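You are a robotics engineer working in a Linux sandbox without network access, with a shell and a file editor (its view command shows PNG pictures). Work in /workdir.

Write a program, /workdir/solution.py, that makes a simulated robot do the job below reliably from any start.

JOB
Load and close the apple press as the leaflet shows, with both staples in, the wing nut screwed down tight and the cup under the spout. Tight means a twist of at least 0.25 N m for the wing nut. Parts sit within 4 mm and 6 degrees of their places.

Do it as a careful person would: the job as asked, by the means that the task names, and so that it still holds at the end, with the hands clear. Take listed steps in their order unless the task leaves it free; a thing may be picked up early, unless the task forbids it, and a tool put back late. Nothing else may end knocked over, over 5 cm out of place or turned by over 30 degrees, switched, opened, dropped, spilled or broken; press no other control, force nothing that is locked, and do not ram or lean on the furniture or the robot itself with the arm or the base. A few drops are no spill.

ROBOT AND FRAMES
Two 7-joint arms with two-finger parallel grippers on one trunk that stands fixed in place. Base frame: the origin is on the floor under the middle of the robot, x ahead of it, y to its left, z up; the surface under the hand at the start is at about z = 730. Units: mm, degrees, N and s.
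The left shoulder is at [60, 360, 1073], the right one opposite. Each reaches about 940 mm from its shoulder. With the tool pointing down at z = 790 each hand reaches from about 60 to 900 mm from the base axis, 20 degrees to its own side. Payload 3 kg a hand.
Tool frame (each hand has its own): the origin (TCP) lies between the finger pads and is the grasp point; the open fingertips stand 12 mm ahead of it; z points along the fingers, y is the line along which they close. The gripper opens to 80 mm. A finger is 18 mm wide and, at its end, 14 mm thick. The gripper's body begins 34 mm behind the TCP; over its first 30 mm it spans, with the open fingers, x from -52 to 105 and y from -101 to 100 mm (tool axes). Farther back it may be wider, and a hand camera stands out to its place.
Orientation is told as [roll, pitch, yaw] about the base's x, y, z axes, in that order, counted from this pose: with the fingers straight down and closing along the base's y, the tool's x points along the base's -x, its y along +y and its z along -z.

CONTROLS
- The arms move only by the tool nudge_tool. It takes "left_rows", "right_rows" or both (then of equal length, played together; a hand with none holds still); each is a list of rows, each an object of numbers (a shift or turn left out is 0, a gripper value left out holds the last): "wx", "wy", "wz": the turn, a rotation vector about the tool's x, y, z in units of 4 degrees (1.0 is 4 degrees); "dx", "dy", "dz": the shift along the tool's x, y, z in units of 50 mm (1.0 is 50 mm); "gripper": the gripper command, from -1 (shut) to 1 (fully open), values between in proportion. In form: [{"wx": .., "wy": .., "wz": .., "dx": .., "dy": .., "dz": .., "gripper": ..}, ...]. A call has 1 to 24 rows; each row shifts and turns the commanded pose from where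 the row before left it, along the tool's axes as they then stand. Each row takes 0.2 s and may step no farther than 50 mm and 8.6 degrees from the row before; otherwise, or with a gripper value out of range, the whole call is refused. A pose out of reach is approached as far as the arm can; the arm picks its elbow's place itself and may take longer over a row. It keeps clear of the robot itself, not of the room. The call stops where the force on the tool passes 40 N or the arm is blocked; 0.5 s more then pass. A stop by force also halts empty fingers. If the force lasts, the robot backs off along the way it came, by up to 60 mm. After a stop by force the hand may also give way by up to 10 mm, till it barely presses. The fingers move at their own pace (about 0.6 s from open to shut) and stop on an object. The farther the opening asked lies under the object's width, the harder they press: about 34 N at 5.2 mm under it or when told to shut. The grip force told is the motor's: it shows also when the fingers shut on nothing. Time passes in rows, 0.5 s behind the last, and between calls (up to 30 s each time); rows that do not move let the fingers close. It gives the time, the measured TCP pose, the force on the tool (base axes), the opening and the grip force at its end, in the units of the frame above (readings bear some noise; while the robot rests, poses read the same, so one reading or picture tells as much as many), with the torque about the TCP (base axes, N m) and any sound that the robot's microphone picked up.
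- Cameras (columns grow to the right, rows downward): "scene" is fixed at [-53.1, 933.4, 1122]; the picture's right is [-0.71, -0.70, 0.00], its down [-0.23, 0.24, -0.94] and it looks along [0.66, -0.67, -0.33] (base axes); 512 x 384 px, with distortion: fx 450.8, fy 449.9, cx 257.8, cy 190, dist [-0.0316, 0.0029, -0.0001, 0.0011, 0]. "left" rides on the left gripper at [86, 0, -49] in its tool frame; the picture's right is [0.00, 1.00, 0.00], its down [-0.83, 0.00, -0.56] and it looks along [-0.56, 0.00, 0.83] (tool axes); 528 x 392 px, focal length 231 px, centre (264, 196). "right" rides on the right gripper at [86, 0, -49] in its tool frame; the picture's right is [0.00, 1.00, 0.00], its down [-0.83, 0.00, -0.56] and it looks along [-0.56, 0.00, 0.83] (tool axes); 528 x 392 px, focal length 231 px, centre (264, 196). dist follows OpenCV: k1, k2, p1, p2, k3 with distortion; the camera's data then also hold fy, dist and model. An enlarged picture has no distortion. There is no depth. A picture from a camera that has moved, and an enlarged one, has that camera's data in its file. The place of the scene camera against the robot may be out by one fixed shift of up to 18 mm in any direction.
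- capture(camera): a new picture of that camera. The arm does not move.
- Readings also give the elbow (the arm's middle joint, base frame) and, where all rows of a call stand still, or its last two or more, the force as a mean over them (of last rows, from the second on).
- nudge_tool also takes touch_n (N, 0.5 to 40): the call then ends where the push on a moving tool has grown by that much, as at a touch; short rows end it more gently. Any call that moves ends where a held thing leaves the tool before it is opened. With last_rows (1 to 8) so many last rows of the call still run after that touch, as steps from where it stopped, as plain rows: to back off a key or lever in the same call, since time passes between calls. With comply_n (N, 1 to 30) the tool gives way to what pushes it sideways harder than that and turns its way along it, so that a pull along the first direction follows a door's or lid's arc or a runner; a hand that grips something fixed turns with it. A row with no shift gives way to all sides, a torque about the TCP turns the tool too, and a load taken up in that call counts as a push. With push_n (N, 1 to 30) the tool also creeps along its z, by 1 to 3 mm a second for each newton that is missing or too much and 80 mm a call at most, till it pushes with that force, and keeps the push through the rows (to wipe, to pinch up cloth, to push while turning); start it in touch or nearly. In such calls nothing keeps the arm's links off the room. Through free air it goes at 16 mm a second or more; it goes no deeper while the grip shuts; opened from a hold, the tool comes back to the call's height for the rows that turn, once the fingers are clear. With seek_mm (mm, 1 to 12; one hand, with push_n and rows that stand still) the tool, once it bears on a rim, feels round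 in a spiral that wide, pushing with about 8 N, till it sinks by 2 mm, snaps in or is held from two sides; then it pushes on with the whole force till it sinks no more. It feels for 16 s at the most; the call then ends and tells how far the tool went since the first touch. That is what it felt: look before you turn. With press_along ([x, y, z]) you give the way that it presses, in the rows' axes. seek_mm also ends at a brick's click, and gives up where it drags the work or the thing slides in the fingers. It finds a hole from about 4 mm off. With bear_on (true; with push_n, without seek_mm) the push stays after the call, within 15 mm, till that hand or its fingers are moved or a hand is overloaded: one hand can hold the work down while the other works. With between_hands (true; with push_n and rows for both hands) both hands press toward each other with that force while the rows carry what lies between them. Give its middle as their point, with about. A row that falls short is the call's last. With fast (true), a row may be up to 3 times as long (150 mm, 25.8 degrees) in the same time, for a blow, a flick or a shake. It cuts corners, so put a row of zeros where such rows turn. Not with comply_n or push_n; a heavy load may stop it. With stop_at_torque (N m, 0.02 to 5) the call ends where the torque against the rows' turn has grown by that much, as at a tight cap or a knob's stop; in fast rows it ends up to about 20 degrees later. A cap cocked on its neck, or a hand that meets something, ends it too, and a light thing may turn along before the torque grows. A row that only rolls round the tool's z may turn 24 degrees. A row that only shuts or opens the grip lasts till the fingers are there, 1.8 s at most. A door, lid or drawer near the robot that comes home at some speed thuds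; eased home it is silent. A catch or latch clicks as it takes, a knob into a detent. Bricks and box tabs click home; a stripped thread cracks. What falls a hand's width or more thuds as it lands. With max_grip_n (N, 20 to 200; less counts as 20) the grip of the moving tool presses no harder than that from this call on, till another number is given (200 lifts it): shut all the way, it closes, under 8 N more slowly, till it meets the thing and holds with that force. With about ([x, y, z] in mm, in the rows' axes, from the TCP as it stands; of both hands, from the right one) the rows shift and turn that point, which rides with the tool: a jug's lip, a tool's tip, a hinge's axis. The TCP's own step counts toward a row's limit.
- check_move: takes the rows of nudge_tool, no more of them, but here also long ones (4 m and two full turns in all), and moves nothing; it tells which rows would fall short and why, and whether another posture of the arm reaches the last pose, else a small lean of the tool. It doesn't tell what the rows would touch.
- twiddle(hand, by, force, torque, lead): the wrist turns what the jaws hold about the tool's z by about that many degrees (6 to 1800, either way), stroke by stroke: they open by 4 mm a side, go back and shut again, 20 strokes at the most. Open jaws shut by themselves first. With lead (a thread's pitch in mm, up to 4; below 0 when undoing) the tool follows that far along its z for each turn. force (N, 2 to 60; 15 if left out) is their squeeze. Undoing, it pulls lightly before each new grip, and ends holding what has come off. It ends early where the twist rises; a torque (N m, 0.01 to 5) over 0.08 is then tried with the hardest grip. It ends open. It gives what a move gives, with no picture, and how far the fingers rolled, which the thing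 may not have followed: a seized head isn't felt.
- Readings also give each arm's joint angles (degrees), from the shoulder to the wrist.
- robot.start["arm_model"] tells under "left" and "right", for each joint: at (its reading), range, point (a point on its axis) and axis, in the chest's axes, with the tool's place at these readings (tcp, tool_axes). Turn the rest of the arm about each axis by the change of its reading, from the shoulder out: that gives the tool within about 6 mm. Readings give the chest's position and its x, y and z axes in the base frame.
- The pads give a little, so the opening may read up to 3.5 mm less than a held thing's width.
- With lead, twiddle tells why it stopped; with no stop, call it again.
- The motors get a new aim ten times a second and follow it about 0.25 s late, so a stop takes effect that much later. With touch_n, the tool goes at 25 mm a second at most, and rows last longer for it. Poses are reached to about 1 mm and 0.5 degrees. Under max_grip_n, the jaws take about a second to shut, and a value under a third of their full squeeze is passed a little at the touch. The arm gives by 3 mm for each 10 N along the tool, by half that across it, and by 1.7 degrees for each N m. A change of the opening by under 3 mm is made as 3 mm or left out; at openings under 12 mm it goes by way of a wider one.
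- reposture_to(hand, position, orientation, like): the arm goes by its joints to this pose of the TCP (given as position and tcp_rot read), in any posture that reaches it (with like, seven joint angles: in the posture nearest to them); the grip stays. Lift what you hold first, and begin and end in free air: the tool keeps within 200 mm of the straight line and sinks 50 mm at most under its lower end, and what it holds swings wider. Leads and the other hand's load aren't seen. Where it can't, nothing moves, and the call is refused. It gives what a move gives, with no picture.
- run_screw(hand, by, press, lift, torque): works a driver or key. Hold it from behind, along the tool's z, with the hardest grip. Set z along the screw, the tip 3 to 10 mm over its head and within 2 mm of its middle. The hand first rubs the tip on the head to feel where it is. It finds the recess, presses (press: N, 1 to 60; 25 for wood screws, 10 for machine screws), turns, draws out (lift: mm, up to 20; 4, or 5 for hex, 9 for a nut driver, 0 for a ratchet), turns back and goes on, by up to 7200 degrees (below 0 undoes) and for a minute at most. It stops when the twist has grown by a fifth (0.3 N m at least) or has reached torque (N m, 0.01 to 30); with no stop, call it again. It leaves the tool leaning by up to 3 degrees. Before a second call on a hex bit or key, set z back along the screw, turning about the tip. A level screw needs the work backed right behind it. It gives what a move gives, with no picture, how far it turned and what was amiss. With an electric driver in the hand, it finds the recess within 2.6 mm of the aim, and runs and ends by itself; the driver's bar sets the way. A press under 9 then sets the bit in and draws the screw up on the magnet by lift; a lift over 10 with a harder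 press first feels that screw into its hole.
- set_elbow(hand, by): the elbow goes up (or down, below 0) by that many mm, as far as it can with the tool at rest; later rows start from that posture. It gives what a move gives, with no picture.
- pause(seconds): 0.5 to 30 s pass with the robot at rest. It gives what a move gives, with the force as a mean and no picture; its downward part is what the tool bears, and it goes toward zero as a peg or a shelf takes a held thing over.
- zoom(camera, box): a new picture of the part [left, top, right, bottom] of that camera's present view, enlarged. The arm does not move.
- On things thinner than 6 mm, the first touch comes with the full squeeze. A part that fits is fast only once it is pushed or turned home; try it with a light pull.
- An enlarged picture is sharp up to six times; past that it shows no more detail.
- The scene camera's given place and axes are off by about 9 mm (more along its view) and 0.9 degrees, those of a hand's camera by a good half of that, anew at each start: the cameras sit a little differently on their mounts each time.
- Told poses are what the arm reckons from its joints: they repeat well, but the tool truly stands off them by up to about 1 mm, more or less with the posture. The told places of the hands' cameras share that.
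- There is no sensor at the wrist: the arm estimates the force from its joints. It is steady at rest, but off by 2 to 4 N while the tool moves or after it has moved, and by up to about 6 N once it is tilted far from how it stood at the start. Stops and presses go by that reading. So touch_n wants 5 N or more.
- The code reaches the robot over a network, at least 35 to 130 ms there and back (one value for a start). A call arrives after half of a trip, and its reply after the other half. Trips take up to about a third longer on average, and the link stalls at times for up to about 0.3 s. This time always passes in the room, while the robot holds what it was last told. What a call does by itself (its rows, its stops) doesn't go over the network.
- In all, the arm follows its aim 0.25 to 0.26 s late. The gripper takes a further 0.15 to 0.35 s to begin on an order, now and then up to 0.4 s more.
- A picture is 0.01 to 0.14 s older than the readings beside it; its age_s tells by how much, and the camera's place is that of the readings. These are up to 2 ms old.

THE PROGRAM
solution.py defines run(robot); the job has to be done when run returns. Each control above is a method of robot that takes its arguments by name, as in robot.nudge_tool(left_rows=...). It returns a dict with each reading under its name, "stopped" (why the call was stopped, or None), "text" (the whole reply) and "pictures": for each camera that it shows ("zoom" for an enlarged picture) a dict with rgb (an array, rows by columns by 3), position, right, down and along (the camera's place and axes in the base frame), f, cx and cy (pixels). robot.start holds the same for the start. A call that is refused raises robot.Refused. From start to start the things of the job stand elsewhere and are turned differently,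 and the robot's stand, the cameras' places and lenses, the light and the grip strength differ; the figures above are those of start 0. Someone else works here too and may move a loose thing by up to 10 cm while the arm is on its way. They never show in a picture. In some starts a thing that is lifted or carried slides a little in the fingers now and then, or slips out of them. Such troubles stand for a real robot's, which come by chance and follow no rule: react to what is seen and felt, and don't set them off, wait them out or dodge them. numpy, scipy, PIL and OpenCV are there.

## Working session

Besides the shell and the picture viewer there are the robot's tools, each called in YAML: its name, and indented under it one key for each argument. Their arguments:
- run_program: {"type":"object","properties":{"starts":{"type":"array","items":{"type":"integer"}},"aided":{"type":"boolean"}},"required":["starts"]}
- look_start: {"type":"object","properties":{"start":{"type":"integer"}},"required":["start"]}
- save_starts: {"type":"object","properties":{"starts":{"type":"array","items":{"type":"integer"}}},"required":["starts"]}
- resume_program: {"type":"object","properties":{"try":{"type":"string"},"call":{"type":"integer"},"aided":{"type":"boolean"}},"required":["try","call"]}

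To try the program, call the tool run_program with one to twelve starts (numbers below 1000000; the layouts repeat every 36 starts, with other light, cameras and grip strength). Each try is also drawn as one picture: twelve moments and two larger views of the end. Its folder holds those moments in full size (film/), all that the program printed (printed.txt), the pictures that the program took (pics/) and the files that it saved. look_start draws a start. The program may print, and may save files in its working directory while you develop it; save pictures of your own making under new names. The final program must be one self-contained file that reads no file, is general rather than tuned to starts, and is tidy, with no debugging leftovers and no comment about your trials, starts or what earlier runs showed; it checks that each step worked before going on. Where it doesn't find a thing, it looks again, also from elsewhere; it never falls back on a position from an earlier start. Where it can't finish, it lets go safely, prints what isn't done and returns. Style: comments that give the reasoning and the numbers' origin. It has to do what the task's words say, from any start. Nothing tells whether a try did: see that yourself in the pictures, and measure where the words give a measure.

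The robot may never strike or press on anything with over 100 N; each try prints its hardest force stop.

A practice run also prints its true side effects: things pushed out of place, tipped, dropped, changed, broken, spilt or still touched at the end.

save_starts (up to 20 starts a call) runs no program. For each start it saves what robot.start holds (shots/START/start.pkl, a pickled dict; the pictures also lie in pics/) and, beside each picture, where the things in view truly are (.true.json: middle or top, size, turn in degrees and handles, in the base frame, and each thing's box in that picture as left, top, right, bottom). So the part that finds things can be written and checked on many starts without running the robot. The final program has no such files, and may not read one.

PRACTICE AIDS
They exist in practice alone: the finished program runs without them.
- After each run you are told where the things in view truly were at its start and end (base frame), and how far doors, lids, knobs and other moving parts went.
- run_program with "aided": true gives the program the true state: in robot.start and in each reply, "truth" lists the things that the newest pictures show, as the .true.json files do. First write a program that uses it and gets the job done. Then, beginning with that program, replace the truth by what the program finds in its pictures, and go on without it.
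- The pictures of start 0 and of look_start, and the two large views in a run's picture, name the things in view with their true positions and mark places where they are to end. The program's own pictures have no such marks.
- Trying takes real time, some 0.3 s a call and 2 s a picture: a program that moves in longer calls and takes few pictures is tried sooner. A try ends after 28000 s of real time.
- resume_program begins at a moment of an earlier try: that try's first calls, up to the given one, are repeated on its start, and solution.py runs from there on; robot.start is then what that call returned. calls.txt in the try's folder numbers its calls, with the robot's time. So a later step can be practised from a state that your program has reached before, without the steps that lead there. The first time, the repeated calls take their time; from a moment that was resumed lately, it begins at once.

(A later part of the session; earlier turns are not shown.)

run_program:
  starts: [348,349,350,351,352,353,354,355,356,357,358,359]

```text
start 348: the program ran to its end; ended at 1574 s after 988 calls; force stops 0; side effects: none; picture: runs/060_start348/film.png
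truly, at the start (base frame, mm): press stand middle [669.0, 252.0, 854.0], turned 3.0 degrees; basket half middle [451.0, 540.0, 774.0], turned 98.0 degrees; pomace bag middle [929.0, 368.0, 767.0], turned 102.0 degrees; press board middle [699.0, -24.0, 744.0], turned -99.0 degrees; basket staple middle [800.0, 705.0, 764.0], turned -98.0 degrees; press block middle [445.0, 108.0, 741.0], turned 164.0 degrees; press block middle [629.0, -188.0, 741.0], turned -18.0 degrees; basket half middle [732.0, 521.0, 774.0], turned -98.0 degrees; pomace bag middle [694.0, 819.0, 767.0], turned -1.0 degrees; press board middle [807.0, -72.0, 744.0], turned -96.0 degrees; basket staple middle [738.0, 714.0, 764.0], turned -98.0 degrees; press block middle [600.0, -38.0, 741.0], turned 165.0 degrees; press block middle [367.0, 40.0, 741.0], turned 26.0 degrees; thrust plate middle [520.0, -190.0, 740.0], turned 178.0 degrees; juice cup middle [562.0, 640.0, 752.0], turned 95.0 degrees; wing nut middle [762.0, -250.0, 745.0], turned -88.0 degrees
truly, at the end (base frame, mm): press stand middle [669.0, 252.0, 854.0], turned 3.0 degrees; basket half middle [628.0, 293.0, 850.0], turned 3.0 degrees; pomace bag middle [632.0, 205.0, 847.0], turned -177.0 degrees; press board middle [633.0, 213.0, 898.0], turned -177.0 degrees; basket staple middle [726.0, 254.0, 880.0], turned -177.0 degrees; press block middle [630.0, 280.0, 929.0], turned 93.0 degrees; press block middle [671.0, 252.0, 907.0], turned 3.0 degrees; basket half middle [632.0, 206.0, 850.0], turned -177.0 degrees; pomace bag middle [627.0, 294.0, 847.0], turned 3.0 degrees; press board middle [628.0, 287.0, 898.0], turned 3.0 degrees; basket staple middle [535.0, 244.0, 880.0], turned -177.0 degrees; press block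 middle [590.0, 247.0, 907.0], turned -177.0 degrees; press block middle [631.0, 220.0, 929.0], turned 94.0 degrees; thrust plate middle [631.0, 250.0, 950.0], turned -179.0 degrees; juice cup middle [775.0, 257.0, 770.0], turned 98.0 degrees; wing nut middle [630.0, 250.0, 975.0], turned -141.0 degrees
Looking again: the bag does not show where it was.
Looking again: the staple slipped out of the fingers.
Looking again: the wing nut slipped out of the fingers.
The press is loaded and closed, the wing nut is tight and the cup is under the spout.

start 349: the program ran to its end; ended at 1280 s after 841 calls; force stops 0; side effects: none; picture: runs/060_start349/film.png
truly, at the start (base frame, mm): press stand middle [606.0, 206.0, 854.0], turned -89.0 degrees; basket half middle [374.0, 234.0, 774.0], turned -79.0 degrees; pomace bag middle [851.0, 290.0, 767.0], turned 164.0 degrees; press board middle [630.0, -74.0, 744.0], turned -94.0 degrees; basket staple middle [537.0, 660.0, 764.0], turned -106.0 degrees; press block middle [752.0, 70.0, 741.0], turned 7.0 degrees; press block middle [538.0, -31.0, 741.0], turned -157.0 degrees; basket half middle [623.0, 493.0, 774.0], turned -87.0 degrees; pomace bag middle [867.0, 578.0, 767.0], turned -147.0 degrees; press board middle [743.0, -77.0, 744.0], turned -83.0 degrees; basket staple middle [477.0, 677.0, 764.0], turned -106.0 degrees; press block middle [357.0, -107.0, 741.0], turned -149.0 degrees; press block middle [359.0, 40.0, 741.0], turned 26.0 degrees; thrust plate middle [714.0, -249.0, 740.0], turned -10.0 degrees; juice cup middle [528.0, 448.0, 752.0], turned -83.0 degrees; wing nut middle [555.0, -296.0, 745.0], turned 34.0 degrees
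truly, at the end (base frame, mm): press stand middle [606.0, 206.0, 854.0], turned -89.0 degrees; basket half middle [561.0, 247.0, 850.0], turned 90.0 degrees; pomace bag middle [561.0, 246.0, 847.0], turned 90.0 degrees; press board middle [642.0, 247.0, 898.0], turned -90.0 degrees; press block middle [636.0, 247.0, 929.0], turned 0.0 degrees; press block middle [604.0, 287.0, 907.0], turned 90.0 degrees; basket half middle [648.0, 247.0, 850.0], turned -90.0 degrees; pomace bag middle [649.0, 247.0, 847.0], turned -90.0 degrees; press board middle [567.0, 248.0, 898.0], turned 90.0 degrees; basket staple middle [606.0, 152.0, 880.0], turned -91.0 degrees; press block middle [575.0, 247.0, 929.0], turned 180.0 degrees; press block middle [606.0, 207.0, 907.0], turned 91.0 degrees; thrust plate middle [605.0, 247.0, 950.0], turned -10.0 degrees; juice cup middle [607.0, 100.0, 770.0], turned -172.0 degrees; wing nut middle [605.0, 246.0, 975.0], turned -4.0 degrees
Looking again: the basket half seems to be off its place.
The press is loaded and closed, the wing nut is tight and the cup is under the spout.

start 350: the program ran to its end; ended at 1197 s after 759 calls; force stops 0; side effects: none; picture: runs/060_start350/film.png
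truly, at the start (base frame, mm): press stand middle [589.0, 287.0, 854.0], turned -88.0 degrees; basket half middle [405.0, 586.0, 774.0], turned -154.0 degrees; pomace bag middle [795.0, 444.0, 767.0], turned 72.0 degrees; press board middle [641.0, 25.0, 744.0], turned -100.0 degrees; basket staple middle [514.0, 744.0, 764.0], turned -118.0 degrees; press block middle [491.0, 37.0, 741.0], turned -67.0 degrees; press block middle [426.0, -35.0, 741.0], turned -101.0 degrees; basket half middle [599.0, 576.0, 774.0], turned -94.0 degrees; pomace bag middle [836.0, 629.0, 767.0], turned 167.0 degrees; press board middle [746.0, -18.0, 744.0], turned -88.0 degrees; basket staple middle [459.0, 774.0, 764.0], turned -118.0 degrees; press block middle [319.0, 257.0, 741.0], turned -177.0 degrees; press block middle [509.0, -227.0, 741.0], turned 4.0 degrees; thrust plate middle [377.0, -127.0, 740.0], turned -74.0 degrees; juice cup middle [703.0, 792.0, 752.0], turned -170.0 degrees; wing nut middle [701.0, -212.0, 745.0], turned 117.0 degrees
truly, at the end (base frame, mm): press stand middle [589.0, 287.0, 854.0], turned -88.0 degrees; basket half middle [631.0, 328.0, 850.0], turned -88.0 degrees; pomace bag middle [543.0, 325.0, 847.0], turned 92.0 degrees; press board middle [625.0, 328.0, 898.0], turned -87.0 degrees; basket staple middle [585.0, 422.0, 880.0], turned -88.0 degrees; press block middle [585.0, 366.0, 907.0], turned -87.0 degrees; press block middle [588.0, 286.0, 907.0], turned -87.0 degrees; basket half middle [544.0, 325.0, 850.0], turned 92.0 degrees; pomace bag middle [631.0, 328.0, 847.0], turned -88.0 degrees; press board middle [551.0, 325.0, 898.0], turned 93.0 degrees; basket staple middle [591.0, 232.0, 880.0], turned -88.0 degrees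; press block middle [558.0, 326.0, 929.0], turned -177.0 degrees; press block middle [619.0, 328.0, 929.0], turned 2.0 degrees; thrust plate middle [589.0, 326.0, 950.0], turned -65.0 degrees; juice cup middle [594.0, 181.0, 770.0], turned -134.0 degrees; wing nut middle [587.0, 327.0, 975.0], turned 64.0 degrees
Looking again: the block slipped out of the fingers.
The press is loaded and closed, the wing nut is tight and the cup is under the spout.

start 351: the program ran to its end; ended at 1191 s after 749 calls; force stops 0; side effects: none; picture: runs/060_start351/film.png
truly, at the start (base frame, mm): press stand middle [588.0, 228.0, 854.0], turned 94.0 degrees; basket half middle [399.0, 474.0, 774.0], turned -177.0 degrees; pomace bag middle [806.0, 281.0, 767.0], turned -108.0 degrees; press board middle [642.0, -22.0, 744.0], turned -90.0 degrees; basket staple middle [542.0, 638.0, 764.0], turned -58.0 degrees; press block middle [502.0, 4.0, 741.0], turned 107.0 degrees; press block middle [580.0, -186.0, 741.0], turned 9.0 degrees; basket half middle [684.0, 538.0, 774.0], turned -88.0 degrees; pomace bag middle [797.0, 487.0, 767.0], turned -75.0 degrees; press board middle [747.0, -22.0, 744.0], turned -90.0 degrees; basket staple middle [489.0, 605.0, 764.0], turned -58.0 degrees; press block middle [628.0, -274.0, 741.0], turned -87.0 degrees; press block middle [504.0, -202.0, 741.0], turned 143.0 degrees; thrust plate middle [705.0, -164.0, 740.0], turned -103.0 degrees; juice cup middle [660.0, 762.0, 752.0], turned -18.0 degrees; wing nut middle [368.0, -58.0, 745.0], turned -147.0 degrees
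truly, at the end (base frame, mm): press stand middle [588.0, 229.0, 854.0], turned 94.0 degrees; basket half middle [547.0, 188.0, 850.0], turned 93.0 degrees; pomace bag middle [547.0, 186.0, 847.0], turned 94.0 degrees; press board middle [628.0, 191.0, 898.0], turned -87.0 degrees; basket staple middle [596.0, 95.0, 880.0], turned -86.0 degrees; press block middle [621.0, 191.0, 929.0], turned -176.0 degrees; press block middle [589.0, 229.0, 907.0], turned 93.0 degrees; basket half middle [634.0, 193.0, 850.0], turned -87.0 degrees; pomace bag middle [635.0, 192.0, 847.0], turned -86.0 degrees; press board middle [553.0, 188.0, 898.0], turned 94.0 degrees; basket staple middle [585.0, 284.0, 880.0], turned -87.0 degrees; press block middle [561.0, 187.0, 929.0], turned -176.0 degrees; press block middle [593.0, 149.0, 907.0], turned 94.0 degrees; thrust plate middle [591.0, 188.0, 950.0], turned -99.0 degrees; juice cup middle [581.0, 334.0, 770.0], turned -45.0 degrees; wing nut middle [591.0, 189.0, 975.0], turned 160.0 degrees
Looking again: the basket half slipped out of the fingers.
The press is loaded and closed, the wing nut is tight and the cup is under the spout.

start 352: the program ran to its end; ended at 1206 s after 823 calls; force stops 0; side effects: none; picture: runs/060_start352/film.png
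truly, at the start (base frame, mm): press stand middle [596.0, 243.0, 854.0], turned -93.0 degrees; basket half middle [391.0, 707.0, 774.0], turned -119.0 degrees; pomace bag middle [788.0, 293.0, 767.0], turned 99.0 degrees; press board middle [704.0, -18.0, 744.0], turned -84.0 degrees; basket staple middle [761.0, 740.0, 764.0], turned -65.0 degrees; press block middle [387.0, 56.0, 741.0], turned -66.0 degrees; press block middle [493.0, -88.0, 741.0], turned 4.0 degrees; basket half middle [659.0, 523.0, 774.0], turned -87.0 degrees; pomace bag middle [845.0, 530.0, 767.0], turned -105.0 degrees; press board middle [801.0, 17.0, 744.0], turned -92.0 degrees; basket staple middle [705.0, 713.0, 764.0], turned -65.0 degrees; press block middle [575.0, 22.0, 741.0], turned -60.0 degrees; press block middle [647.0, -256.0, 741.0], turned -177.0 degrees; thrust plate middle [770.0, -171.0, 740.0], turned 12.0 degrees; juice cup middle [392.0, 498.0, 752.0], turned 153.0 degrees; wing nut middle [742.0, -326.0, 745.0], turned -4.0 degrees
truly, at the end (base frame, mm): press stand middle [596.0, 243.0, 854.0], turned -93.0 degrees; basket half middle [641.0, 280.0, 850.0], turned -93.0 degrees; pomace bag middle [555.0, 286.0, 847.0], turned 87.0 degrees; press board middle [635.0, 281.0, 898.0], turned -93.0 degrees; basket staple middle [593.0, 188.0, 880.0], turned -93.0 degrees; press block middle [601.0, 323.0, 907.0], turned -93.0 degrees; press block middle [596.0, 243.0, 907.0], turned 87.0 degrees; basket half middle [555.0, 286.0, 850.0], turned 86.0 degrees; press board middle [561.0, 286.0, 898.0], turned 87.0 degrees; basket staple middle [604.0, 377.0, 880.0], turned -93.0 degrees; press block middle [628.0, 280.0, 929.0], turned -3.0 degrees; press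 block middle [568.0, 285.0, 929.0], turned 177.0 degrees; thrust plate middle [598.0, 283.0, 950.0], turned 34.0 degrees; juice cup middle [590.0, 138.0, 770.0], turned 1.0 degrees; wing nut middle [598.0, 283.0, 975.0], turned -42.0 degrees
Looking again: the cup seems to be off its place.
The press is loaded and closed, the wing nut is tight and the cup is under the spout.

start 353: the program ran to its end; ended at 1203 s after 807 calls; force stops 0; side effects: none; picture: runs/060_start353/film.png
truly, at the start (base frame, mm): press stand middle [635.0, 85.0, 854.0], turned -90.0 degrees; basket half middle [412.0, 443.0, 774.0], turned 127.0 degrees; pomace bag middle [869.0, 120.0, 767.0], turned 97.0 degrees; press board middle [676.0, -213.0, 744.0], turned -81.0 degrees; basket staple middle [709.0, 526.0, 764.0], turned -110.0 degrees; press block middle [422.0, -4.0, 741.0], turned -93.0 degrees; press block middle [432.0, -142.0, 741.0], turned -66.0 degrees; basket half middle [615.0, 359.0, 774.0], turned -92.0 degrees; pomace bag middle [855.0, 512.0, 767.0], turned 178.0 degrees; press board middle [790.0, -160.0, 744.0], turned -91.0 degrees; basket staple middle [651.0, 547.0, 764.0], turned -110.0 degrees; press block middle [456.0, 74.0, 741.0], turned 134.0 degrees; press block middle [573.0, -134.0, 741.0], turned 4.0 degrees; thrust plate middle [629.0, -442.0, 740.0], turned -90.0 degrees; juice cup middle [405.0, 251.0, 752.0], turned 74.0 degrees; wing nut middle [801.0, -433.0, 745.0], turned -88.0 degrees
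truly, at the end (base frame, mm): press stand middle [635.0, 85.0, 854.0], turned -90.0 degrees; basket half middle [590.0, 126.0, 850.0], turned 90.0 degrees; press board middle [599.0, 124.0, 898.0], turned 89.0 degrees; basket staple middle [634.0, 220.0, 880.0], turned -90.0 degrees; press block middle [606.0, 125.0, 929.0], turned -180.0 degrees; press block middle [634.0, 166.0, 907.0], turned -90.0 degrees; basket half middle [678.0, 126.0, 850.0], turned -90.0 degrees; press board middle [673.0, 125.0, 898.0], turned -90.0 degrees; basket staple middle [634.0, 31.0, 880.0], turned -89.0 degrees; press block middle [666.0, 125.0, 929.0], turned -180.0 degrees; press block middle [636.0, 85.0, 907.0], turned 90.0 degrees; juice cup middle [635.0, -21.0, 770.0], turned 40.0 degrees; wing nut middle [635.0, 125.0, 975.0], turned 171.0 degrees
The press is loaded and closed, the wing nut is tight and the cup is under the spout.

start 354: the program ran to its end; ended at 1238 s after 780 calls; force stops 0; side effects: none; picture: runs/060_start354/film.png
truly, at the start (base frame, mm): press stand middle [460.0, 180.0, 854.0], turned 7.0 degrees; basket half middle [630.0, 764.0, 774.0], turned -4.0 degrees; pomace bag middle [834.0, 356.0, 767.0], turned 97.0 degrees; press board middle [707.0, -111.0, 744.0], turned -96.0 degrees; basket staple middle [678.0, 662.0, 764.0], turned -72.0 degrees; press block middle [414.0, -5.0, 741.0], turned -91.0 degrees; press block middle [513.0, -33.0, 741.0], turned 153.0 degrees; basket half middle [639.0, 473.0, 774.0], turned -90.0 degrees; pomace bag middle [741.0, 395.0, 767.0], turned 89.0 degrees; press board middle [729.0, 194.0, 744.0], turned 17.0 degrees; basket staple middle [619.0, 643.0, 764.0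], turned -72.0 degrees; press block middle [314.0, -54.0, 741.0], turned 163.0 degrees; press block middle [556.0, -146.0, 741.0], turned -92.0 degrees; thrust plate middle [545.0, -347.0, 740.0], turned 173.0 degrees; juice cup middle [342.0, 482.0, 752.0], turned -30.0 degrees; wing nut middle [687.0, -304.0, 745.0], turned 14.0 degrees
truly, at the end (base frame, mm): press stand middle [459.0, 180.0, 854.0], turned 7.0 degrees; basket half middle [414.0, 218.0, 850.0], turned 8.0 degrees; pomace bag middle [414.0, 218.0, 847.0], turned 7.0 degrees; press board middle [416.0, 211.0, 898.0], turned 8.0 degrees; basket staple middle [326.0, 162.0, 880.0], turned 8.0 degrees; press block middle [461.0, 179.0, 907.0], turned -173.0 degrees; basket half middle [426.0, 131.0, 850.0], turned -173.0 degrees; pomace bag middle [425.0, 131.0, 847.0], turned -172.0 degrees; press board middle [425.0, 137.0, 898.0], turned -172.0 degrees; basket staple middle [515.0, 186.0, 880.0], turned -172.0 degrees; press block middle [380.0, 169.0, 907.0], turned -172.0 degrees; press block middle [424.0, 145.0, 929.0], turned -82.0 degrees; thrust plate middle [420.0, 175.0, 950.0], turned -179.0 degrees; juice cup middle [564.0, 193.0, 770.0], turned -48.0 degrees; wing nut middle [420.0, 174.0, 975.0], turned -48.0 degrees
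Looking again: the block does not show where it was.
The press is loaded and closed, the wing nut is tight and the cup is under the spout.

start 355: the program ran to its end; ended at 1258 s after 785 calls; force stops 0; side effects: none; picture: runs/060_start355/film.png
truly, at the start (base frame, mm): press stand middle [605.0, 204.0, 854.0], turned 2.0 degrees; basket half middle [512.0, 505.0, 774.0], turned 103.0 degrees; pomace bag middle [805.0, 423.0, 767.0], turned -149.0 degrees; press board middle [641.0, -36.0, 744.0], turned -82.0 degrees; basket staple middle [783.0, 702.0, 764.0], turned -70.0 degrees; press block middle [730.0, -170.0, 741.0], turned -76.0 degrees; press block middle [477.0, -106.0, 741.0], turned -96.0 degrees; basket half middle [661.0, 520.0, 774.0], turned -83.0 degrees; pomace bag middle [827.0, 567.0, 767.0], turned -154.0 degrees; press board middle [741.0, -47.0, 744.0], turned -90.0 degrees; basket staple middle [724.0, 681.0, 764.0], turned -70.0 degrees; press block middle [327.0, 41.0, 741.0], turned -125.0 degrees; press block middle [478.0, -12.0, 741.0], turned -15.0 degrees; thrust plate middle [527.0, -219.0, 740.0], turned 90.0 degrees; juice cup middle [384.0, 698.0, 752.0], turned -167.0 degrees; wing nut middle [699.0, -251.0, 745.0], turned -157.0 degrees
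truly, at the end (base frame, mm): press stand middle [605.0, 204.0, 854.0], turned 2.0 degrees; basket half middle [563.0, 246.0, 850.0], turned 2.0 degrees; pomace bag middle [567.0, 158.0, 847.0], turned -178.0 degrees; press board middle [566.0, 166.0, 898.0], turned -177.0 degrees; basket staple middle [659.0, 206.0, 880.0], turned 2.0 degrees; press block middle [566.0, 175.0, 929.0], turned -88.0 degrees; press block middle [564.0, 233.0, 929.0], turned -87.0 degrees; basket half middle [566.0, 159.0, 850.0], turned -178.0 degrees; pomace bag middle [563.0, 246.0, 847.0], turned 2.0 degrees; press board middle [563.0, 241.0, 898.0], turned 3.0 degrees; basket staple middle [470.0, 198.0, 880.0], turned 3.0 degrees; press block middle [525.0, 202.0, 907.0], turned -178.0 degrees; press block middle [606.0, 205.0, 907.0], turned 2.0 degrees; thrust plate middle [565.0, 203.0, 950.0], turned 123.0 degrees; juice cup middle [710.0, 208.0, 770.0], turned 166.0 degrees; wing nut middle [565.0, 203.0, 975.0], turned 115.0 degrees
Looking again: the bag does not show where it was.
The press is loaded and closed, the wing nut is tight and the cup is under the spout.

start 356: the program ran to its end; ended at 1383 s after 890 calls; force stops 0; side effects: none; picture: runs/060_start356/film.png
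truly, at the start (base frame, mm): press stand middle [586.0, 147.0, 854.0], turned 2.0 degrees; basket half middle [316.0, 441.0, 774.0], turned -2.0 degrees; pomace bag middle [410.0, 348.0, 767.0], turned -3.0 degrees; press board middle [632.0, -83.0, 744.0], turned -91.0 degrees; basket staple middle [618.0, 598.0, 764.0], turned -96.0 degrees; press block middle [462.0, -38.0, 741.0], turned -113.0 degrees; press block middle [325.0, -192.0, 741.0], turned 87.0 degrees; basket half middle [624.0, 430.0, 774.0], turned -73.0 degrees; pomace bag middle [786.0, 519.0, 767.0], turned -136.0 degrees; press board middle [731.0, -104.0, 744.0], turned -88.0 degrees; basket staple middle [556.0, 605.0, 764.0], turned -96.0 degrees; press block middle [459.0, -103.0, 741.0], turned 85.0 degrees; press block middle [453.0, -228.0, 741.0], turned -150.0 degrees; thrust plate middle [659.0, -278.0, 740.0], turned -113.0 degrees; juice cup middle [346.0, 556.0, 752.0], turned 162.0 degrees; wing nut middle [766.0, -370.0, 745.0], turned 89.0 degrees
truly, at the end (base frame, mm): press stand middle [584.0, 148.0, 854.0], turned 3.0 degrees; basket half middle [541.0, 188.0, 850.0], turned 3.0 degrees; pomace bag middle [540.0, 189.0, 847.0], turned 3.0 degrees; press board middle [546.0, 107.0, 898.0], turned -177.0 degrees; basket staple middle [637.0, 150.0, 880.0], turned -178.0 degrees; press block middle [544.0, 115.0, 929.0], turned -87.0 degrees; press block middle [582.0, 147.0, 907.0], turned 3.0 degrees; basket half middle [545.0, 101.0, 850.0], turned -177.0 degrees; pomace bag middle [546.0, 102.0, 847.0], turned -177.0 degrees; press board middle [541.0, 182.0, 898.0], turned 3.0 degrees; basket staple middle [448.0, 140.0, 880.0], turned -177.0 degrees; press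 block middle [541.0, 175.0, 929.0], turned 93.0 degrees; press block middle [504.0, 143.0, 907.0], turned 3.0 degrees; thrust plate middle [543.0, 145.0, 950.0], turned -113.0 degrees; juice cup middle [690.0, 153.0, 770.0], turned 21.0 degrees; wing nut middle [544.0, 146.0, 975.0], turned 15.0 degrees
Looking again: the board slipped out of the fingers.
Looking again: the thrust plate slipped out of the fingers.
Looking again: the cup slipped out of the fingers.
The press is loaded and closed, the wing nut is tight and the cup is under the spout.

start 357: the program ran to its end; ended at 907 s after 285 calls; force stops 0; side effects: none; picture: runs/060_start357/film.png
truly, at the start (base frame, mm): press stand middle [674.0, 182.0, 854.0], turned -88.0 degrees; basket half middle [425.0, 366.0, 774.0], turned 13.0 degrees; pomace bag middle [914.0, 257.0, 767.0], turned 33.0 degrees; press board middle [694.0, -63.0, 744.0], turned -92.0 degrees; basket staple middle [686.0, 646.0, 764.0], turned -121.0 degrees; press block middle [464.0, 181.0, 741.0], turned -96.0 degrees; press block middle [548.0, -275.0, 741.0], turned 142.0 degrees; basket half middle [744.0, 473.0, 774.0], turned -90.0 degrees; pomace bag middle [882.0, 682.0, 767.0], turned 167.0 degrees; press board middle [797.0, -72.0, 744.0], turned -90.0 degrees; basket staple middle [633.0, 678.0, 764.0], turned -121.0 degrees; press block middle [488.0, -52.0, 741.0], turned -88.0 degrees; press block middle [509.0, -151.0, 741.0], turned 109.0 degrees; thrust plate middle [698.0, -222.0, 740.0], turned -101.0 degrees; juice cup middle [572.0, 522.0, 752.0], turned 103.0 degrees; wing nut middle [684.0, -348.0, 745.0], turned -127.0 degrees
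truly, at the end (base frame, mm): press stand middle [674.0, 182.0, 854.0], turned -88.0 degrees; basket half middle [425.0, 366.0, 774.0], turned 13.0 degrees; pomace bag middle [629.0, 221.0, 847.0], turned 92.0 degrees; press board middle [694.0, -63.0, 744.0], turned -92.0 degrees; basket staple middle [686.0, 646.0, 764.0], turned -121.0 degrees; press block middle [464.0, 181.0, 741.0], turned -96.0 degrees; press block middle [548.0, -275.0, 741.0], turned 142.0 degrees; basket half middle [744.0, 473.0, 774.0], turned -90.0 degrees; pomace bag middle [940.0, 699.0, 767.0], turned 166.0 degrees; press board middle [797.0, -72.0, 744.0], turned -90.0 degrees; basket staple middle [633.0, 678.0, 764.0], turned -121.0 degrees; press block middle [488.0, -52.0, 741.0], turned -88.0 degrees; press block middle [509.0, -151.0, 741.0], turned 109.0 degrees; thrust plate middle [698.0, -222.0, 740.0], turned -101.0 degrees; juice cup middle [572.0, 522.0, 752.0], turned 103.0 degrees; wing nut middle [684.0, -348.0, 745.0], turned -127.0 degrees
Looking again: the bag does not show where it was.
Looking again: the bag has been moved to where a grip fits.
Looking again: no grip brings the bag to where it has to go.
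Looking again: no grip brings the bag to where it has to go.
Looking again: no grip brings the bag to where it has to go.
Looking again: no grip brings the bag to where it has to go.
Looking again: no grip brings the bag to where it has to go.
Looking again: no grip brings the bag to where it has to go.
Looking again: no grip brings the bag to where it has to go.
Looking again: no grip brings the bag to where it has to go.
Looking again: no grip brings the bag to where it has to go.
Giving up: the bag does not get into its place.
Not done, since these are not in place: bag, basket half, basket half, staple, staple, board, board, block, block, block, block, thrust plate, wing nut, cup.

start 358: the program ran to its end; ended at 1216 s after 792 calls; force stops 0; side effects: none; picture: runs/060_start358/film.png
truly, at the start (base frame, mm): press stand middle [622.0, 201.0, 854.0], turned -93.0 degrees; basket half middle [375.0, 476.0, 774.0], turned -40.0 degrees; pomace bag middle [879.0, 312.0, 767.0], turned -79.0 degrees; press board middle [625.0, -46.0, 744.0], turned -87.0 degrees; basket staple middle [599.0, 668.0, 764.0], turned -78.0 degrees; press block middle [415.0, 17.0, 741.0], turned 160.0 degrees; press block middle [343.0, -163.0, 741.0], turned -169.0 degrees; basket half middle [619.0, 491.0, 774.0], turned 70.0 degrees; pomace bag middle [877.0, 545.0, 767.0], turned -121.0 degrees; press board middle [740.0, -79.0, 744.0], turned -85.0 degrees; basket staple middle [539.0, 654.0, 764.0], turned -78.0 degrees; press block middle [534.0, -65.0, 741.0], turned 165.0 degrees; press block middle [498.0, -222.0, 741.0], turned 122.0 degrees; thrust plate middle [687.0, -345.0, 740.0], turned -157.0 degrees; juice cup middle [663.0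, 764.0, 752.0], turned -29.0 degrees; wing nut middle [624.0, -208.0, 745.0], turned -9.0 degrees
truly, at the end (base frame, mm): press stand middle [622.0, 201.0, 854.0], turned -93.0 degrees; basket half middle [667.0, 239.0, 850.0], turned -93.0 degrees; pomace bag middle [581.0, 243.0, 847.0], turned 87.0 degrees; press board middle [660.0, 239.0, 898.0], turned -93.0 degrees; basket staple middle [630.0, 336.0, 880.0], turned -93.0 degrees; press block middle [654.0, 239.0, 929.0], turned 177.0 degrees; press block middle [594.0, 242.0, 929.0], turned 177.0 degrees; basket half middle [581.0, 243.0, 850.0], turned 87.0 degrees; press board middle [586.0, 243.0, 898.0], turned 87.0 degrees; basket staple middle [620.0, 147.0, 880.0], turned -92.0 degrees; press block middle [621.0, 200.0, 907.0], turned 87.0 degrees; press block middle [625.0, 281.0, 907.0], turned 87.0 degrees; thrust plate middle [624.0, 241.0, 950.0], turned -130.0 degrees; juice cup middle [617.0, 94.0, 770.0], turned -1.0 degrees; wing nut middle [624.0, 241.0, 975.0], turned -103.0 degrees
Looking again: the board does not show where it was.
The press is loaded and closed, the wing nut is tight and the cup is under the spout.

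start 359: the program ran to its end; ended at 1200 s after 773 calls; force stops 0; side effects: none; picture: runs/060_start359/film.png
truly, at the start (base frame, mm): press stand middle [617.0, 146.0, 854.0], turned -89.0 degrees; basket half middle [553.0, 434.0, 774.0], turned -93.0 degrees; pomace bag middle [832.0, 312.0, 767.0], turned 79.0 degrees; press board middle [637.0, -103.0, 744.0], turned -82.0 degrees; basket staple middle [761.0, 496.0, 764.0], turned -81.0 degrees; press block middle [404.0, -36.0, 741.0], turned -124.0 degrees; press block middle [517.0, -105.0, 741.0], turned -90.0 degrees; basket half middle [401.0, 169.0, 774.0], turned -99.0 degrees; pomace bag middle [885.0, 624.0, 767.0], turned 91.0 degrees; press board middle [754.0, -104.0, 744.0], turned -90.0 degrees; basket staple middle [699.0, 487.0, 764.0], turned -81.0 degrees; press block middle [530.0, -354.0, 741.0], turned 95.0 degrees; press block middle [640.0, -263.0, 741.0], turned -74.0 degrees; thrust plate middle [675.0, -352.0, 740.0], turned 87.0 degrees; juice cup middle [416.0, 375.0, 752.0], turned 53.0 degrees; wing nut middle [757.0, -308.0, 745.0], turned -90.0 degrees
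truly, at the end (base frame, mm): press stand middle [617.0, 146.0, 854.0], turned -89.0 degrees; basket half middle [572.0, 186.0, 850.0], turned 91.0 degrees; pomace bag middle [573.0, 185.0, 847.0], turned 91.0 degrees; press board middle [654.0, 186.0, 898.0], turned -89.0 degrees; basket staple middle [614.0, 280.0, 880.0], turned -89.0 degrees; press block middle [616.0, 146.0, 907.0], turned -89.0 degrees; press block middle [614.0, 225.0, 907.0], turned -89.0 degrees; basket half middle [660.0, 187.0, 850.0], turned -89.0 degrees; pomace bag middle [659.0, 187.0, 847.0], turned -89.0 degrees; press board middle [579.0, 185.0, 898.0], turned 91.0 degrees; basket staple middle [618.0, 92.0, 880.0], turned -90.0 degrees; press block middle [646.0, 186.0, 929.0], turned 1.0 degrees; press block middle [585.0, 186.0, 929.0], turned -179.0 degrees; thrust plate middle [616.0, 187.0, 950.0], turned 118.0 degrees; juice cup middle [618.0, 39.0, 770.0], turned 54.0 degrees; wing nut middle [616.0, 186.0, 975.0], turned -176.0 degrees
Looking again: the bag does not show where it was.
The press is loaded and closed, the wing nut is tight and the cup is under the spout.
```

```bash
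cd /workdir && cat tmp/e2.py && ls runs/060_start357 && ls runs/060_start357/pics | wc -l && cat runs/060_start357/calls.txt | cut -c1-150 | sed -n 60,175p
```

```text
# compact end truth on stdin: tag, then letter x y yaw ... (S stand H half G bag B board T staple L lower U upper P plate C cup N nut); heights checked by eye
import sys,re; src=open('/workdir/tmp/end.py').read(); exec(src[:src.index("if sys.argv[1]=='-'")])
K=dict(S=('press stand',854),H=('basket half',850),G=('pomace bag',847),B=('press board',898),T=('basket staple',880),L=('press block',907),U=('press block',929),P=('thrust plate',950),C=('juice cup',770),N=('wing nut',975))
for l in sys.stdin:
    if l.strip(): report(l.split()[0],[(K[m[0]][0],[float(m[1]),float(m[2]),K[m[0]][1]],float(m[3] or 0)) for m in re.findall(r'([A-Z])(-?\d+) (-?\d+)(?: (-?\d+))?',l)])
calls.txt
film
film.png
pics
printed.txt
solution.py
118
60 128.3 s check_move
61 133.9 s nudge_tool
62 135.2 s nudge_tool
63 135.3 s capture
64 139.3 s nudge_tool
65 142.3 s reposture_to
66 146.2 s nudge_tool
67 146.3 s capture
68 146.4 s check_move
69 150.2 s nudge_tool
70 150.3 s capture
71 150.5 s check_move
72 154.2 s nudge_tool
73 154.3 s capture
74 188.0 s nudge_tool
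75 190.5 s reposture_to
76 192.7 s nudge_tool
77 194.2 s nudge_tool
78 195.5 s nudge_tool
79 198.6 s nudge_tool
80 200.0 s nudge_tool
81 200.0 s check_move
82 201.6 s nudge_tool
83 201.6 s capture
84 202.4 s nudge_tool
85 205.2 s nudge_tool
86 206.0 s nudge_tool
87 206.7 s nudge_tool
88 207.5 s nudge_tool
89 207.6 s capture
90 212.9 s nudge_tool
91 217.7 s nudge_tool
92 219.1 s nudge_tool
93 220.2 s nudge_tool
94 223.2 s nudge_tool
95 227.0 s nudge_tool
96 228.6 s nudge_tool
97 232.5 s nudge_tool
98 238.5 s reposture_to
99 242.5 s nudge_tool
100 242.5 s capture
101 246.4 s nudge_tool
102 248.4 s reposture_to
103 252.4 s nudge_tool
104 252.5 s capture
105 252.6 s check_move
106 256.4 s nudge_tool
107 256.4 s capture
108 256.6 s check_move
109 260.3 s nudge_tool
110 260.4 s capture
111 276.2 s nudge_tool
112 283.4 s reposture_to
113 285.8 s nudge_tool
114 287.5 s nudge_tool
115 289.5 s nudge_tool
116 289.5 s check_move
117 290.3 s nudge_tool
118 290.4 s capture
119 291.2 s nudge_tool
120 293.9 s nudge_tool
121 294.7 s nudge_tool
122 295.5 s nudge_tool
123 296.2 s nudge_tool
124 296.3 s capture
125 298.0 s nudge_tool
126 299.5 s nudge_tool
127 299.6 s capture
128 299.8 s check_move
129 302.5 s nudge_tool
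130 308.7 s nudge_tool
131 311.6 s nudge_tool
132 318.9 s nudge_tool
133 318.9 s capture
134 320.4 s nudge_tool
135 320.5 s capture
136 321.4 s nudge_tool
137 322.1 s nudge_tool
138 322.9 s nudge_tool
139 324.5 s nudge_tool
140 327.0 s nudge_tool
141 328.2 s nudge_tool
142 329.3 s nudge_tool
143 329.4 s capture
144 330.1 s nudge_tool
145 330.2 s capture
146 361.2 s nudge_tool
147 364.1 s nudge_tool
148 367.9 s nudge_tool
149 369.0 s nudge_tool
150 369.1 s check_move
151 374.5 s nudge_tool
152 375.9 s nudge_tool
153 376.0 s capture
154 380.0 s nudge_tool
155 383.9 s reposture_to
156 387.8 s nudge_tool
157 387.9 s capture
158 388.1 s check_move
159 391.8 s nudge_tool
160 391.9 s capture
161 422.6 s nudge_tool
162 425.6 s nudge_tool
163 429.4 s nudge_tool
164 430.3 s nudge_tool
165 430.5 s check_move
166 435.8 s nudge_tool
167 437.2 s nudge_tool
168 437.3 s capture
169 441.4 s nudge_tool
170 445.3 s reposture_to
171 449.3 s nudge_tool
172 449.3 s capture
173 449.6 s check_move
174 453.3 s nudge_tool
175 453.4 s capture
```

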